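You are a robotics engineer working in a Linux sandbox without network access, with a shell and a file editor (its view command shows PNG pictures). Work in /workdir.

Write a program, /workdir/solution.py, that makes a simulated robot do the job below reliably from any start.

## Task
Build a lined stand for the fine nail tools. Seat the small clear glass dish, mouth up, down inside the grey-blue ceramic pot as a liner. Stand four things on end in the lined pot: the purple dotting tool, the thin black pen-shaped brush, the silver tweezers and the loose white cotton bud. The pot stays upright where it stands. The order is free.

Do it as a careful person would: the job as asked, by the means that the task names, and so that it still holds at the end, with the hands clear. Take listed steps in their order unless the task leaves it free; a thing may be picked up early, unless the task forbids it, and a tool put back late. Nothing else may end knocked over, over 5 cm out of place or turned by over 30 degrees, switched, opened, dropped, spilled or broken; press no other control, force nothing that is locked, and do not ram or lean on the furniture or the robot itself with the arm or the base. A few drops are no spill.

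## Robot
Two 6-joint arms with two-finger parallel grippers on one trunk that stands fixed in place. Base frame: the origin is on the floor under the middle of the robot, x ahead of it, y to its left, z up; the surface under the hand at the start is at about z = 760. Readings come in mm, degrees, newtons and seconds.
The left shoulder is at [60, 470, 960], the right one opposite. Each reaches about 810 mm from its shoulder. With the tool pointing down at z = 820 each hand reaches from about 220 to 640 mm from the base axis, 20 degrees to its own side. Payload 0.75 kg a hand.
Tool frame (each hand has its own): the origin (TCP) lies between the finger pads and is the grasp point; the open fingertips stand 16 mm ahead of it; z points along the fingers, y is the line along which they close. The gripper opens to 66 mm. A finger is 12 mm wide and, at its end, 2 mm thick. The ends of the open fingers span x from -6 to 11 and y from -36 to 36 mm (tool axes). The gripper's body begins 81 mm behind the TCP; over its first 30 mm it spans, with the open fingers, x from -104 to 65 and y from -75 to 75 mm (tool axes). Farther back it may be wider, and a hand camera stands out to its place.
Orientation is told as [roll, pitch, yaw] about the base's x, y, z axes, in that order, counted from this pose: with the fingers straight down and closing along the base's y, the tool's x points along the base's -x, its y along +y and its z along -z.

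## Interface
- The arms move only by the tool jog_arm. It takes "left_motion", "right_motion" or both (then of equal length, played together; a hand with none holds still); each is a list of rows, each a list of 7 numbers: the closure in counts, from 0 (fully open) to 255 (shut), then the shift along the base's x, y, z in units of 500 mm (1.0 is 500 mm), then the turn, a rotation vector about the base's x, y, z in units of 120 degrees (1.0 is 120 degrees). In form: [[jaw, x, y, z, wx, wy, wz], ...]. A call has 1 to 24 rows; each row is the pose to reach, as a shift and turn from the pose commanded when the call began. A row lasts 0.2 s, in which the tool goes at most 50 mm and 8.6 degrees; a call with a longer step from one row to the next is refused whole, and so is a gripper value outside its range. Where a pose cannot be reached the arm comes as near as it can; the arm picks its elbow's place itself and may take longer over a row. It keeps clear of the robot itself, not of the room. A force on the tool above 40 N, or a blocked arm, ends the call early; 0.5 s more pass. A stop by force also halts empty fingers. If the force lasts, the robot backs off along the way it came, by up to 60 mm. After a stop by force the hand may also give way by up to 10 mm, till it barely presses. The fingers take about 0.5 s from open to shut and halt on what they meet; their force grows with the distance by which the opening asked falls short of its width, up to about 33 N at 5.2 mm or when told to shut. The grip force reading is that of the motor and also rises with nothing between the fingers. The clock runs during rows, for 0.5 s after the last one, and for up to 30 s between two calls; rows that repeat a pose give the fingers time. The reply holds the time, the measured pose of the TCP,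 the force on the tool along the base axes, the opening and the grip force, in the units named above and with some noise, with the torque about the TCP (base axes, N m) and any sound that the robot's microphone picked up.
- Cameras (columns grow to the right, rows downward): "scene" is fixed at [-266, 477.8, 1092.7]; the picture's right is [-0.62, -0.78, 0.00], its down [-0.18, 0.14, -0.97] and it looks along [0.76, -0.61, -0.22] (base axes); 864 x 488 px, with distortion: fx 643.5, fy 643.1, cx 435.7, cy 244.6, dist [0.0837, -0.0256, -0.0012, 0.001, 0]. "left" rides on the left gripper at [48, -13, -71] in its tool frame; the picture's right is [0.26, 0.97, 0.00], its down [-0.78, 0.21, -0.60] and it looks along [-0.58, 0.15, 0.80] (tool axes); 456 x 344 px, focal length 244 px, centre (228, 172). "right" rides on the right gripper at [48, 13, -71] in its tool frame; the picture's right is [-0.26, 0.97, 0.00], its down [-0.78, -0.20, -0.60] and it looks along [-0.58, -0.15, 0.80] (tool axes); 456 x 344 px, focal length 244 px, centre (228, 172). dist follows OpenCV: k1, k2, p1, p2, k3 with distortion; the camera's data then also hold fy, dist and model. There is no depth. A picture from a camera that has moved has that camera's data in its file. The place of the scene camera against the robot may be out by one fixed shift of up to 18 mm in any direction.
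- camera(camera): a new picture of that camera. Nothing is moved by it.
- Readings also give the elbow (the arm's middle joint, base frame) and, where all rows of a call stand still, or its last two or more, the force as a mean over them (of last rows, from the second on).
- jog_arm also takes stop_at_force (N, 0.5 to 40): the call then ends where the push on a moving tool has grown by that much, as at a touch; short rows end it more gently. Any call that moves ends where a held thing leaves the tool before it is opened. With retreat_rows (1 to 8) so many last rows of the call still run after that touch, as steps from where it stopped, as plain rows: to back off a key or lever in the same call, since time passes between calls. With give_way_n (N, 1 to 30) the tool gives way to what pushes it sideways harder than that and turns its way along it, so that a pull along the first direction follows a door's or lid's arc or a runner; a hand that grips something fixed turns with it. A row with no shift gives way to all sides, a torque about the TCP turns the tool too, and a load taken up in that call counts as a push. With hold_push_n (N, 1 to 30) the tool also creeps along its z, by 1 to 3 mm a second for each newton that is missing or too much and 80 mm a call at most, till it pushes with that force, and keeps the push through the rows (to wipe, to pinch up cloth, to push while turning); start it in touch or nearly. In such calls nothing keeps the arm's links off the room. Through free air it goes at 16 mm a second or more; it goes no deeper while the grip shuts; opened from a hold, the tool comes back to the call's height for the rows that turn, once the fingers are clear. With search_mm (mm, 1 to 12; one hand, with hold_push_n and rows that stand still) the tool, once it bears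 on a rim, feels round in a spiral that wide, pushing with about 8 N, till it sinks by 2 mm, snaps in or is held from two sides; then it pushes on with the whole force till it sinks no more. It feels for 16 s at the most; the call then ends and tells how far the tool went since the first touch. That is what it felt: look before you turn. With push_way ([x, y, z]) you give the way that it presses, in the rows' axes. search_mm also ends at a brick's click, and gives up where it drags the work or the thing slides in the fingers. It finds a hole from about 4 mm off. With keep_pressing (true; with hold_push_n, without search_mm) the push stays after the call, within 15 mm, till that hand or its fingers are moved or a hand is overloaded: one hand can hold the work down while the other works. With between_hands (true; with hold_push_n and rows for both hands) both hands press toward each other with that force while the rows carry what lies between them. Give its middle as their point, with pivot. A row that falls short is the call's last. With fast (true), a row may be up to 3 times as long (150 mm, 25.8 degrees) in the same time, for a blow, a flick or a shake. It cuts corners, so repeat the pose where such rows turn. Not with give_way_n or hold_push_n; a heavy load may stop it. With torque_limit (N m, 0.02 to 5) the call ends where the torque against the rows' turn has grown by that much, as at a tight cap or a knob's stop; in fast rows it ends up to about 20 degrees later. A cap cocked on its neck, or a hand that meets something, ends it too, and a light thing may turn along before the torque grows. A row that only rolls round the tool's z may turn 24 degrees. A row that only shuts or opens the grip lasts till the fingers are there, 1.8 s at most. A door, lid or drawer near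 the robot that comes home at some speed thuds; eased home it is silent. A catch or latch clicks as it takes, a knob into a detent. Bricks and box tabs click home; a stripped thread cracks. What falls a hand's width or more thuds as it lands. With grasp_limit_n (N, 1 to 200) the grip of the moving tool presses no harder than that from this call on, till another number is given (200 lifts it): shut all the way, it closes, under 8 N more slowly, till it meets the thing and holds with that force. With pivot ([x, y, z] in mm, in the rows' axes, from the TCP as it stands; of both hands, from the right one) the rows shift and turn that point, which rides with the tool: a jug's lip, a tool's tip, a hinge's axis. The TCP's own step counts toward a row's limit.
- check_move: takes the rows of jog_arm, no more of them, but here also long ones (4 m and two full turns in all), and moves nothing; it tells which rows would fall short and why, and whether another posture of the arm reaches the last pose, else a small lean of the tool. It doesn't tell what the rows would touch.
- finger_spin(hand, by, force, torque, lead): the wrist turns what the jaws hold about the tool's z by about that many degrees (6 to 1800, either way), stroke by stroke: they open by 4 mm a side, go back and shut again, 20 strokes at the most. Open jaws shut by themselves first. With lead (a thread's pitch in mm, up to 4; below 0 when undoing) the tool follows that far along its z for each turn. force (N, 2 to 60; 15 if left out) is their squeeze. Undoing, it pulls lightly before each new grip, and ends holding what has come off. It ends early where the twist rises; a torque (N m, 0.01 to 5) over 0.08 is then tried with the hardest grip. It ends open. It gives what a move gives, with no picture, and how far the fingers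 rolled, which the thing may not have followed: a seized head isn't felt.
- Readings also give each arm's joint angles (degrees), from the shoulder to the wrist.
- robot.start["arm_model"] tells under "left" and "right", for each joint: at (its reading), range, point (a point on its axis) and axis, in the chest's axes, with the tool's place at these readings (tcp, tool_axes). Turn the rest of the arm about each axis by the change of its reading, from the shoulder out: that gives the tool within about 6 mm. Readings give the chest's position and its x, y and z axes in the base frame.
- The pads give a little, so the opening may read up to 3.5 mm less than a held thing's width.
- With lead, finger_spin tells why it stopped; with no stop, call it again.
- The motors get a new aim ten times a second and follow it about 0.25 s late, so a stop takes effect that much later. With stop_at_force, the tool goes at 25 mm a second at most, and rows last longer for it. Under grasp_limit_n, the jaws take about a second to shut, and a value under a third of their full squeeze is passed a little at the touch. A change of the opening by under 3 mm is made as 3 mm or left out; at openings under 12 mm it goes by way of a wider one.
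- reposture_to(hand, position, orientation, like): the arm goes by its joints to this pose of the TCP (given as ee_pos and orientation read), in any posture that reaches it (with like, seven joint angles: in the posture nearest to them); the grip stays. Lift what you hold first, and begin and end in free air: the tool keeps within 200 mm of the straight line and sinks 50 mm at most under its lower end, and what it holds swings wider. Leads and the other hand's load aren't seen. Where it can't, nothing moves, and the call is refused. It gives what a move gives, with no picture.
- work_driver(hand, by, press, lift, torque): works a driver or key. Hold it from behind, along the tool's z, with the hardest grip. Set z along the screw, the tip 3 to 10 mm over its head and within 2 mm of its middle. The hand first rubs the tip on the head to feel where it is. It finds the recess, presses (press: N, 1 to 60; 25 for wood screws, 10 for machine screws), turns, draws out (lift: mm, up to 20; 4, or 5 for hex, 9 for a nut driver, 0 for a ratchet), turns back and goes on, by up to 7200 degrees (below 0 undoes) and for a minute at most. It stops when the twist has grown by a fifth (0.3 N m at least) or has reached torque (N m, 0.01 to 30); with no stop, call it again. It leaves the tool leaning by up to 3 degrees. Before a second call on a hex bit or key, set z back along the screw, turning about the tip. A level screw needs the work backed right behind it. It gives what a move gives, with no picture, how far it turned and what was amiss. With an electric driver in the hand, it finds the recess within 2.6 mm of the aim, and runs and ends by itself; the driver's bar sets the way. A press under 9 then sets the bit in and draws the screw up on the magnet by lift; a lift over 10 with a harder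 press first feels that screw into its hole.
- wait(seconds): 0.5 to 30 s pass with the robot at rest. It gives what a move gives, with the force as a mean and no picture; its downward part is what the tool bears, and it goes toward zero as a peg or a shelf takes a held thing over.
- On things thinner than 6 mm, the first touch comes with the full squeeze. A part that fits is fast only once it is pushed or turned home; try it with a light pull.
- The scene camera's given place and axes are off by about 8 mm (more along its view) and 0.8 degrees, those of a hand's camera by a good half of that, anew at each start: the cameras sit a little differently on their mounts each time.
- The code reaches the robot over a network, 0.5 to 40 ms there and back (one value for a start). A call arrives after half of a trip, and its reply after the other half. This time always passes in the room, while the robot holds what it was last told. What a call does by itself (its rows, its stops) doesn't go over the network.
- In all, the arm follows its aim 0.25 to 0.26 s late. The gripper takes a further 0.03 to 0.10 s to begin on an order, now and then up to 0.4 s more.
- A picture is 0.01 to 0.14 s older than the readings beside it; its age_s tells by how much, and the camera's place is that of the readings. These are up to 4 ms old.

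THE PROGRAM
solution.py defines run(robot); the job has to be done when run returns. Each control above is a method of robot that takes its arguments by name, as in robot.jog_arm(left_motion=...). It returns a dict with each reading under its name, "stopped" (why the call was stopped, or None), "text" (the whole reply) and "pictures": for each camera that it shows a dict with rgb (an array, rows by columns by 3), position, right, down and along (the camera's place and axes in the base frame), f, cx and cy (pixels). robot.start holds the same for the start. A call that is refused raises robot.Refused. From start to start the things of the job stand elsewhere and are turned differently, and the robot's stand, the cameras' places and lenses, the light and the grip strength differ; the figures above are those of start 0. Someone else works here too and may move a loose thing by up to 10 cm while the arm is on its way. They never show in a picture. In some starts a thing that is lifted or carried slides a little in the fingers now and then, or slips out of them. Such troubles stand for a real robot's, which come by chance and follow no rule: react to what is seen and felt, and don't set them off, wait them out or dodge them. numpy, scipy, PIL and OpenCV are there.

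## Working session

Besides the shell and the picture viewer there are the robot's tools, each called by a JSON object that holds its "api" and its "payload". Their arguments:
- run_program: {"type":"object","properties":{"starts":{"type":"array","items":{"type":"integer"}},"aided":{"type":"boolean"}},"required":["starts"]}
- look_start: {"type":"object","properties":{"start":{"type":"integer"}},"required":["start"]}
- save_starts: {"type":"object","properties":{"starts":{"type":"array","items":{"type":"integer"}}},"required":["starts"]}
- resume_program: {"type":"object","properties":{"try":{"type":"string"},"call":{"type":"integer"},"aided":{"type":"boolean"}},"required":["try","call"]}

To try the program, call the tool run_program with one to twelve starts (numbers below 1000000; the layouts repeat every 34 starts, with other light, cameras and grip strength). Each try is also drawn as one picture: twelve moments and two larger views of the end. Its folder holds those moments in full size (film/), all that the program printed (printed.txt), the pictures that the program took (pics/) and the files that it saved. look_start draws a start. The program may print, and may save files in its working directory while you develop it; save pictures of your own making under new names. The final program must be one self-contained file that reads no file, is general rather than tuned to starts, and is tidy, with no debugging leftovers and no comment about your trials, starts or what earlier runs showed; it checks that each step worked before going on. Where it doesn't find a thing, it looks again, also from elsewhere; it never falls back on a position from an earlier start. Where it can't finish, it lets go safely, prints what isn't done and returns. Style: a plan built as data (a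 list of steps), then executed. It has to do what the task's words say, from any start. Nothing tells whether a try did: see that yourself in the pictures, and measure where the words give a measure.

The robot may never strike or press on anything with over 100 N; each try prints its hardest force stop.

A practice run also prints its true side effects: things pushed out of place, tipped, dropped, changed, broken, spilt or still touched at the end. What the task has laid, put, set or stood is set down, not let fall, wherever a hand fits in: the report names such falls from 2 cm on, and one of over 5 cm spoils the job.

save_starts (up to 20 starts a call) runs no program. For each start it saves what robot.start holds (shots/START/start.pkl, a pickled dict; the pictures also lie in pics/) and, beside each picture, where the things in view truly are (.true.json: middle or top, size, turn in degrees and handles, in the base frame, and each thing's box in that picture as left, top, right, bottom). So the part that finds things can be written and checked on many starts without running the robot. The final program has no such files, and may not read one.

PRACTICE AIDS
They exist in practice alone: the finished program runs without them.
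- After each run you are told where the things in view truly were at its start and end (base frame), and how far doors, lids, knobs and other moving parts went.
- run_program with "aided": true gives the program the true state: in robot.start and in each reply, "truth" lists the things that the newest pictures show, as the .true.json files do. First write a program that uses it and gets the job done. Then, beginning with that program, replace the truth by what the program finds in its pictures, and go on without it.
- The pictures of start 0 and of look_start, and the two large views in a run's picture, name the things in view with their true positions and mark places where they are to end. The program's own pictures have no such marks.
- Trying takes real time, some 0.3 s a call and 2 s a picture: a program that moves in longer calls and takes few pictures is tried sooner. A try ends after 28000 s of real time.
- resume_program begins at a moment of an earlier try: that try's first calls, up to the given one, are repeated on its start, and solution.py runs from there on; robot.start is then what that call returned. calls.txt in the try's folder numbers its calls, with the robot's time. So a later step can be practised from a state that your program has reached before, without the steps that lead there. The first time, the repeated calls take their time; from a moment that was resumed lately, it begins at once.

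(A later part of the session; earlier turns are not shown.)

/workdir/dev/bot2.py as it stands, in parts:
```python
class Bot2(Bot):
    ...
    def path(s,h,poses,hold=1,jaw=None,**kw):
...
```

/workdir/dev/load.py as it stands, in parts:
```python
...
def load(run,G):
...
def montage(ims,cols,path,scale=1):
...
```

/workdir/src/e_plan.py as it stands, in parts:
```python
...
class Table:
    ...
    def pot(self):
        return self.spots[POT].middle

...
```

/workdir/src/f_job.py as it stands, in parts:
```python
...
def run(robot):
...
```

View /tmp/m.png

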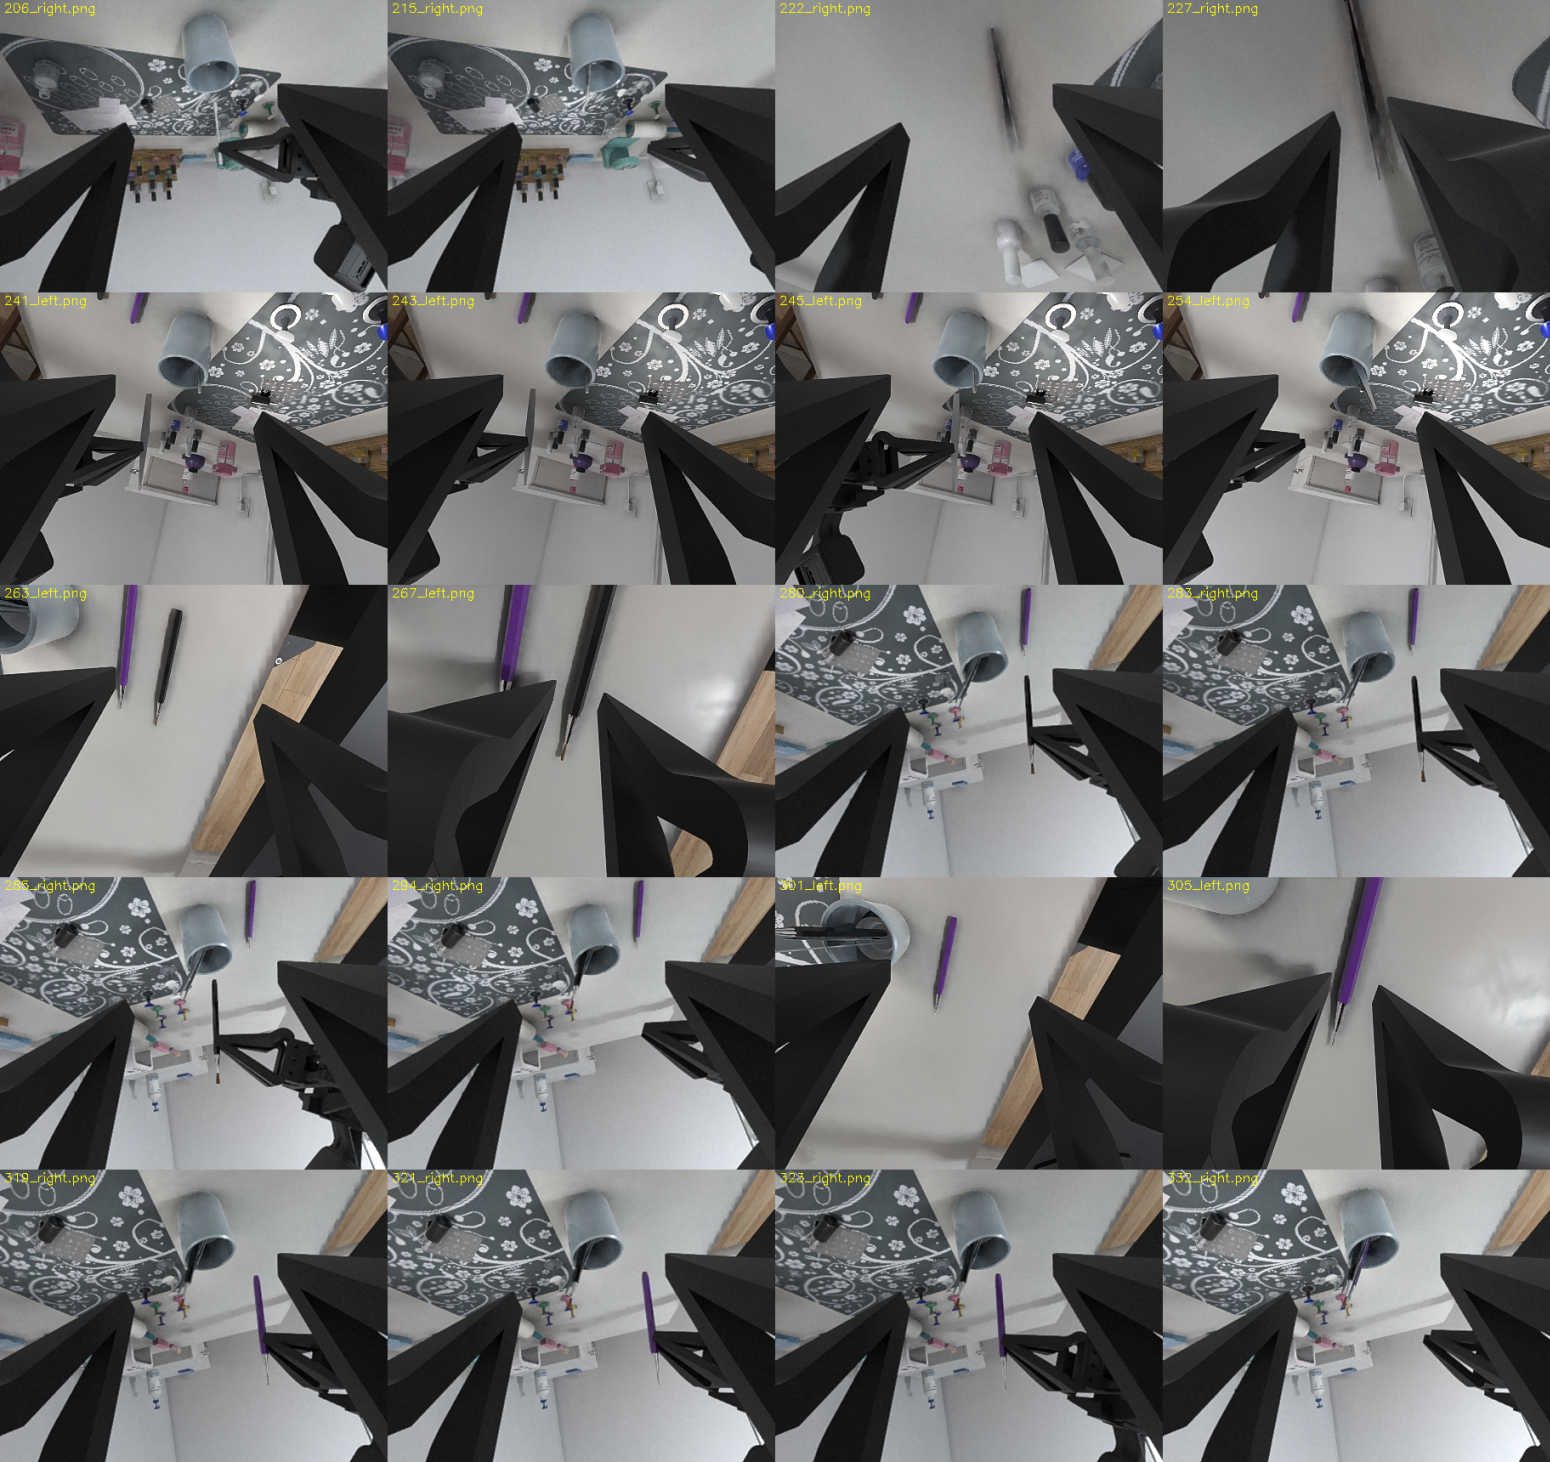

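```bash
cd /workdir; cat runs/022_start1001/pics/332_right.json; for r in runs/022_start*; do echo $r $(ls $r/pics/*.png | sed 's/.*\///; s/.png//; s/_left/L/; s/_right/R/; s/_scene/S/' | tail -n +21 | tr '\n' ' '); done; ls shots | head -50 | tr '\n' ' '
```

```text
{"position": [455.0, -77.8, 980.9], "right": [-0.971, 0.1942, 0.1394], "down": [0.1983, 0.3291, 0.9233], "along": [0.1335, 0.9241, -0.3581], "f": 244.5, "cx": 228.0, "cy": 172.0, "age_s": 0.052}runs/022_start1001 076R 082L 087L 092L 095L 098L 102L 105L 109L 115R 118R 121R 125R 128R 131R 138L 143L 155R 157L 174L 177L 182L 186L 202R 204R 206R 215R 222R 227R 241L 243L 245L 254L 263L 267L 280R 283R 285R 294R 301L 305L 319R 321R 323R 332R
runs/022_start10607 077R 083L 088L 099R 101L 118L 122L 126L 131L 146R 148R 150R 160R 169R 173R 187L 190L 192L 201L 209L 214L 227R 229R 231R 241R 247L 252L 265R 267R 269R 278R
runs/022_start11950 077R 083L 088L 100R 102L 119L 122L 126L 130L 144R 146R 148R 158R 166R 170R 183L 185L 187L 197L 205L 209L 224R 226R 228R 237R 244L 248L 261R 263R 266R 275R
runs/022_start12345 077R 083L 088L 101R 103L 120L 123L 127L 131L 145R 147R 149R 159R 167R 171R 184L 186L 188L 198L 206L 210L 225R 227R 229R 239R 245L 250L 264R 266R 268R 277R
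runs/022_start2317 075R 081L 086L 098R 100L 118L 121L 128R 133R 148L 150L 152L 162L 170R 174R 188L 190L 192L 202L 211L 215L 229R 231R 233R 243R 250L 254L 267R 269R 271R 281R
runs/022_start3456 077R 084L 088L 102R 104L 121L 124L 128L 132L 146R 148R 150R 160R 167L 170L 174L 177L 180L 183L 189R 192R 195R 199R 202R 205R 210R 214R 227L 229L 231L 241L 249L 253L 266R 268R 270R 280R 287L 291L 304R 306R 308R 318R
runs/022_start4873 077R 083L 088L 099R 101L 118L 121L 126L 130L 145R 147R 149R 159R 168R 172R 187L 189L 191L 201L 209L 213L 227R 229R 231R 241R 249L 253L 266R 268R 270R 279R
runs/022_start5290 075R 079R 083R 089L 093L 096L 099L 103L 106L 113R 117R 120R 123R 127R 130R 135R 139R 150L 152R 168R 171R 176R 180R 193L 195L 197L 207L 214R 218R 230L 232L 234L 244L 252L 256L 270R 272R 274R 284R 290L 296L 308R 310R 312R 321R
runs/022_start6142 077R 083L 088L 101R 104L 121L 125L 129L 134L 148R 150R 152R 162R 169R 174R 187L 189L 191L 193L 195L 205L 213L 217L 232R 234R 236R 245R 253L 257L 270R 272R 274R 284R
runs/022_start7788 076R 083L 087L 100R 102L 119L 123L 127L 132L 147R 149R 151R 161R 169R 173R 186L 188L 190L 200L 208L 212L 228R 230R 232R 241R 249L 253L 266R 268R 271R 280R
runs/022_start8521 076R 082L 087L 099R 101L 118L 121L 125L 129L 144R 146R 148R 158R 166R 170R 183L 185L 187L 197L 206L 210L 225R 227R 229R 238R 245L 249L 262R 264R 267R 276R
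runs/022_start9034 077R 083L 088L 100R 102L 120L 124L 128L 133L 148R 150R 152R 162R 172R 176R 190L 192L 194L 204L 212L 216L 229R 231R 233R 243R 250L 254L 267R 269R 271R 280R 287L 290L 293L 296L 300L 303L 308R 311R 314R 318R 321R 324R
0 1 10 106 11 12 13 14 140 15 16 17 18 19 2 20 21 22 23 24 25 26 27 28 29 3 30 31 32 33 38 4 5 6 7 72 8 9 
```

```bash
cd /workdir; ls shots/15/pics; python3 - <<'E'
import json,glob
for f in glob.glob('shots/15/pics/*.true.json'):
    d=json.load(open(f)); print(f, str(d)[:500]); break
E
cat > /tmp/crop.py <<'E'
import sys,glob,json,cv2,numpy as np
sys.path.insert(0,'dev')
from load import montage
def pot_of(start):
    for f in glob.glob(f'shots/{start%34}/pics/*.true.json'):
        d=json.load(open(f))
        d=d if isinstance(d,list) else d.get('things',d)
        for t in d:
            if 'pot' in t['name']:
                return np.array(t.get('middle',t.get('top')),float)
def crops(run):
    start=int(run.split('start')[1]); pot=pot_of(start)
    fs=sorted(glob.glob(f'runs/{run}/pics/*.png'))[21:]
    nums=[int(f.split('/')[-1][:3]) for f in fs]
    out=[]
    for k,f in enumerate(fs):
        j=json.load(open(f[:-3]+'json'))
        o=np.array(j['position']);A=np.c_[j['right'],j['down'],j['along']]
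        top=np.array([pot[0],pot[1],835.])
        l=(top-o)@A; px=np.array([j['cx'],j['cy']])+j['f']*l[:2]/l[2]
        after=k>=3 and nums[k-1]-nums[k-2]<=3 and nums[k-2]-nums[k-3]<=3 and 7<=nums[k]-nums[k-1]<=11 and f[-8:]==fs[k-1][-8:]
        into=np.linalg.norm((o-top)[:2])<0.45*(o-top)[2] and np.abs(l[:2]/l[2]).max()<0.6 and l[2]<200
        if not(after or into): continue
        im=cv2.imread(f)[...,::-1]
        if after:
            mid=top+[0,0,10]; half=78
        else: mid=top-[0,0,20]; half=50
        l=(mid-o)@A; px=np.array([j['cx'],j['cy']])+j['f']*l[:2]/l[2]; h=half*j['f']/l[2]
        S=250
        M=np.array([[2*h/S,0,px[0]-h],[0,2*h/S,px[1]-h]])
        c=cv2.warpAffine(im,M,(S,S),flags=cv2.INTER_CUBIC|cv2.WARP_INVERSE_MAP)
        if after: c=c[::-1,::-1].copy()
        c=(255*(c/255.)**0.8).astype(np.uint8)
        cv2.putText(c,f'{start} {nums[k]}',(4,14),0,0.5,(255,255,0),1)
        out.append((after,c))
    a=[c for t,c in out if t][-4:]; b=[c for t,c in out if not t][:2]
    blank=np.zeros((250,250,3),np.uint8)
    return (b+[blank]*2)[:2]+(a+[blank]*4)[:4]
if __name__=='__main__':
    montage(sum((crops(r) for r in sys.argv[2:]),[]),6,sys.argv[1])
E
python3 /tmp/crop.py /tmp/a.png 022_start{1001,2317,3456,4873,5290,6142}; python3 /tmp/crop.py /tmp/b.png 022_start{7788,8521,9034,10607,11950,12345}
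```

```text
000_left.json
000_left.png
000_left.true.json
000_right.json
000_right.png
000_right.true.json
000_scene.json
000_scene.png
000_scene.true.json
shots/15/pics/000_scene.true.json {'time_s': 0.0, 'things': [{'name': 'glass dish', 'centre': [397.0, 20.0, 774.0], 'size': [42.0, 41.0, 28.0], 'yaw': -127.0, 'tilt': 0, 'foot_top_z': [760.0, 788.0], 'box': [342, 348, 374, 377]}, {'name': 'tool pot', 'centre': [457.0, 131.0, 795.0], 'size': [64.0, 62.0, 70.0], 'yaw': 37.0, 'tilt': 0, 'foot_top_z': [760.0, 830.0], 'box': [305, 358, 366, 445]}, {'name': 'dotting tool', 'centre': [383.0, 157.0, 764.0], 'size': [7.0, 8.0, 125.0], 'yaw': -90.0, 'tilt': 90, 'foot_top_z': [760.0, 767.0Traceback (most recent call last):
  File "/tmp/crop.py", line 40, in <module>
    montage(sum((crops(r) for r in sys.argv[2:]),[]),6,sys.argv[1])
            ~~~^^^^^^^^^^^^^^^^^^^^^^^^^^^^^^^^^^^^^
  File "/tmp/crop.py", line 40, in <genexpr>
    montage(sum((crops(r) for r in sys.argv[2:]),[]),6,sys.argv[1])
                 ~~~~~^^^
  File "/tmp/crop.py", line 19, in crops
    top=np.array([pot[0],pot[1],835.])
                  ~~~^^^
IndexError: too many indices for array: array is 0-dimensional, but 1 were indexed
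Traceback (most recent call last):
  File "/tmp/crop.py", line 40, in <module>
    montage(sum((crops(r) for r in sys.argv[2:]),[]),6,sys.argv[1])
            ~~~^^^^^^^^^^^^^^^^^^^^^^^^^^^^^^^^^^^^^
  File "/tmp/crop.py", line 40, in <genexpr>
    montage(sum((crops(r) for r in sys.argv[2:]),[]),6,sys.argv[1])
                 ~~~~~^^^
  File "/tmp/crop.py", line 19, in crops
    top=np.array([pot[0],pot[1],835.])
                  ~~~^^^
IndexError: too many indices for array: array is 0-dimensional, but 1 were indexed
```

View /tmp/a.png

```text
The path /tmp/a.png does not exist. Please provide a valid path.
```

View /tmp/b.png

```text
The path /tmp/b.png does not exist. Please provide a valid path.
```

```bash
cd /workdir; sed -i "s/t.get('middle',t.get('top'))/t['centre']/" /tmp/crop.py; python3 /tmp/crop.py /tmp/a.png 022_start{1001,2317,3456,4873,5290,6142}; python3 /tmp/crop.py /tmp/b.png 022_start{7788,8521,9034,10607,11950,12345}
```

```text
(no output)
```

View /tmp/a.png

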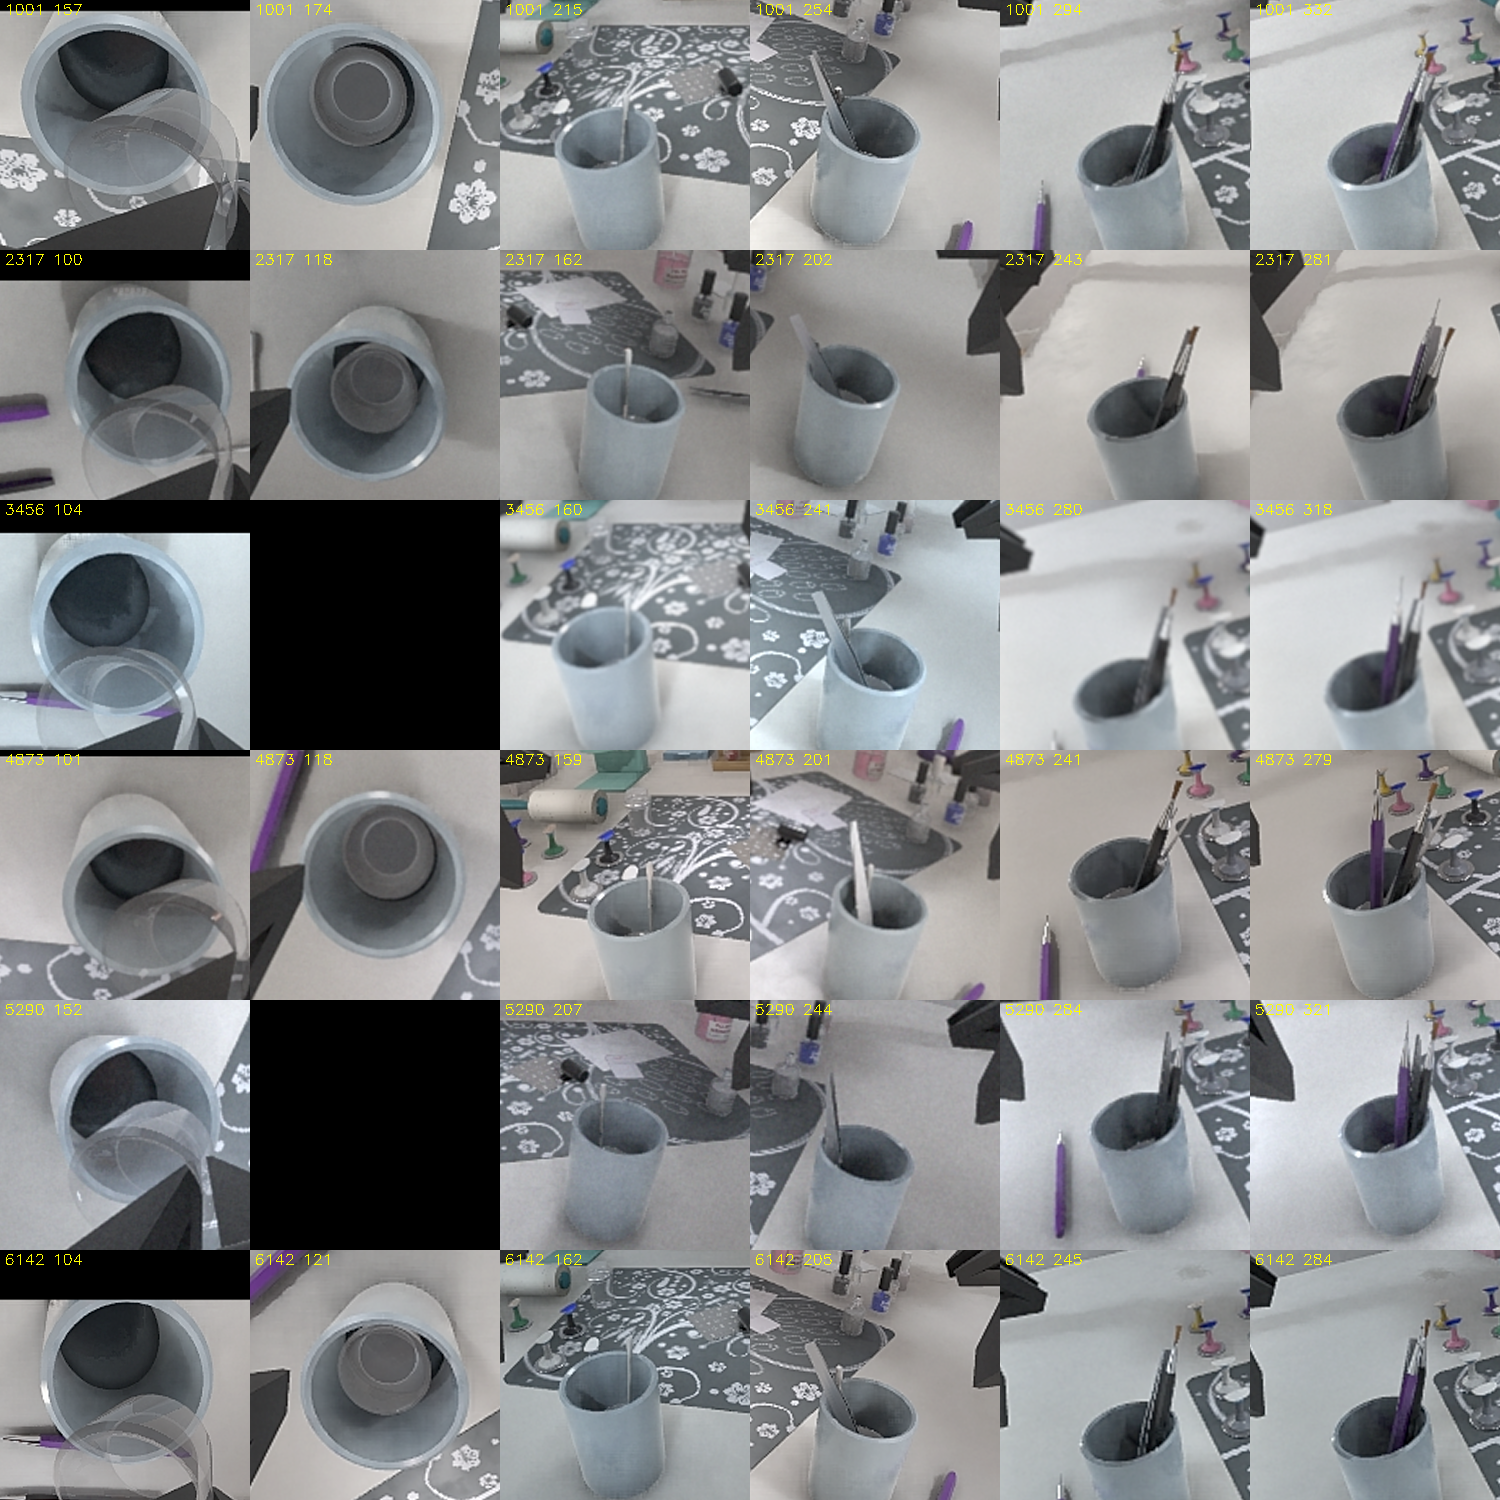

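View /tmp/b.png

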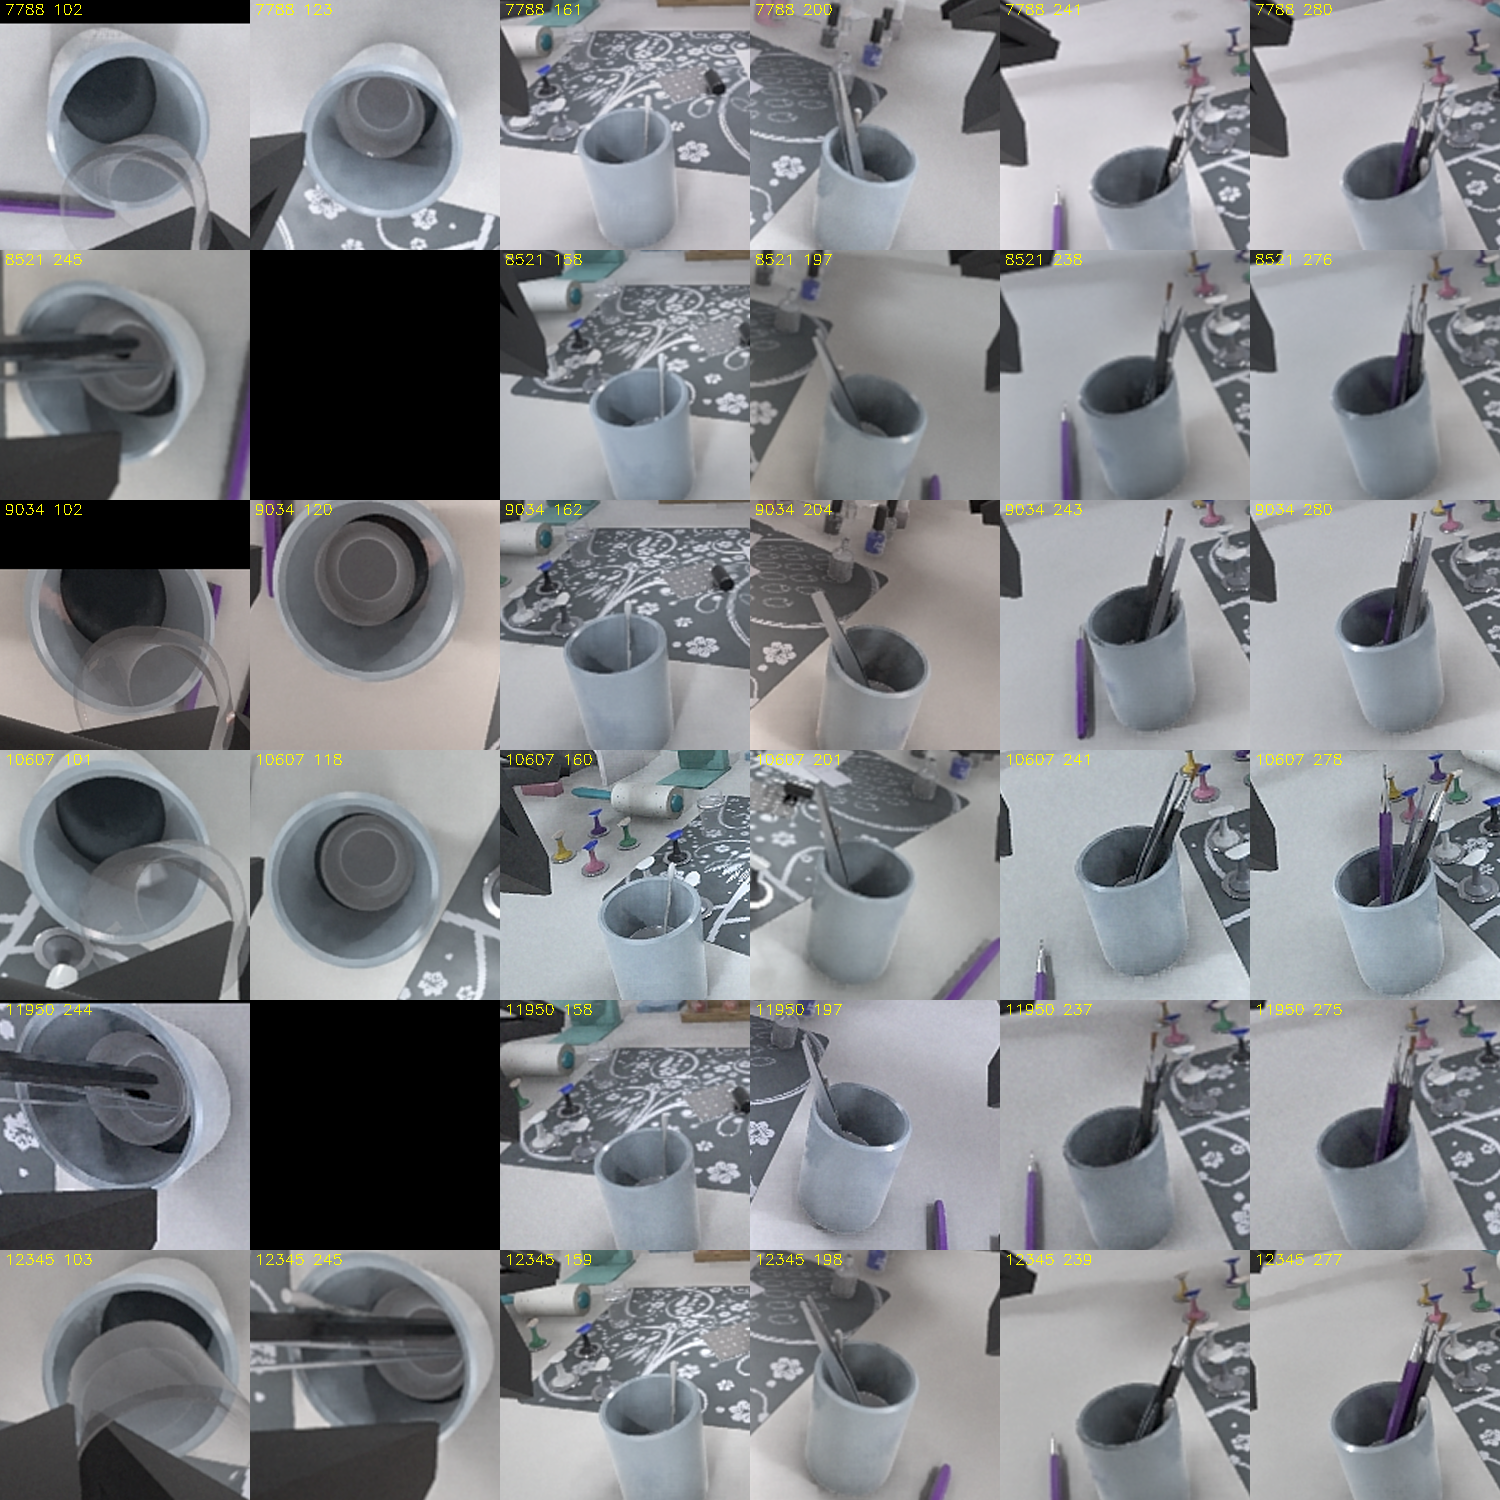

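```bash
cd /workdir; python3 - <<'E'
import sys,cv2
sys.path.insert(0,'dev')
from load import montage
fs=['3456/pics/121_left','3456/pics/124_left','5290/pics/168_right','5290/pics/171_right','8521/pics/118_left','11950/pics/119_left']
ims=[]
for f in fs:
    im=cv2.imread(f'runs/022_start{f}.png')[...,::-1].copy(); cv2.putText(im,f,(4,14),0,0.5,(255,255,0),1); ims.append(im)
montage(ims,3,'/tmp/m.png',1)
E
```

```text
(no output)
```

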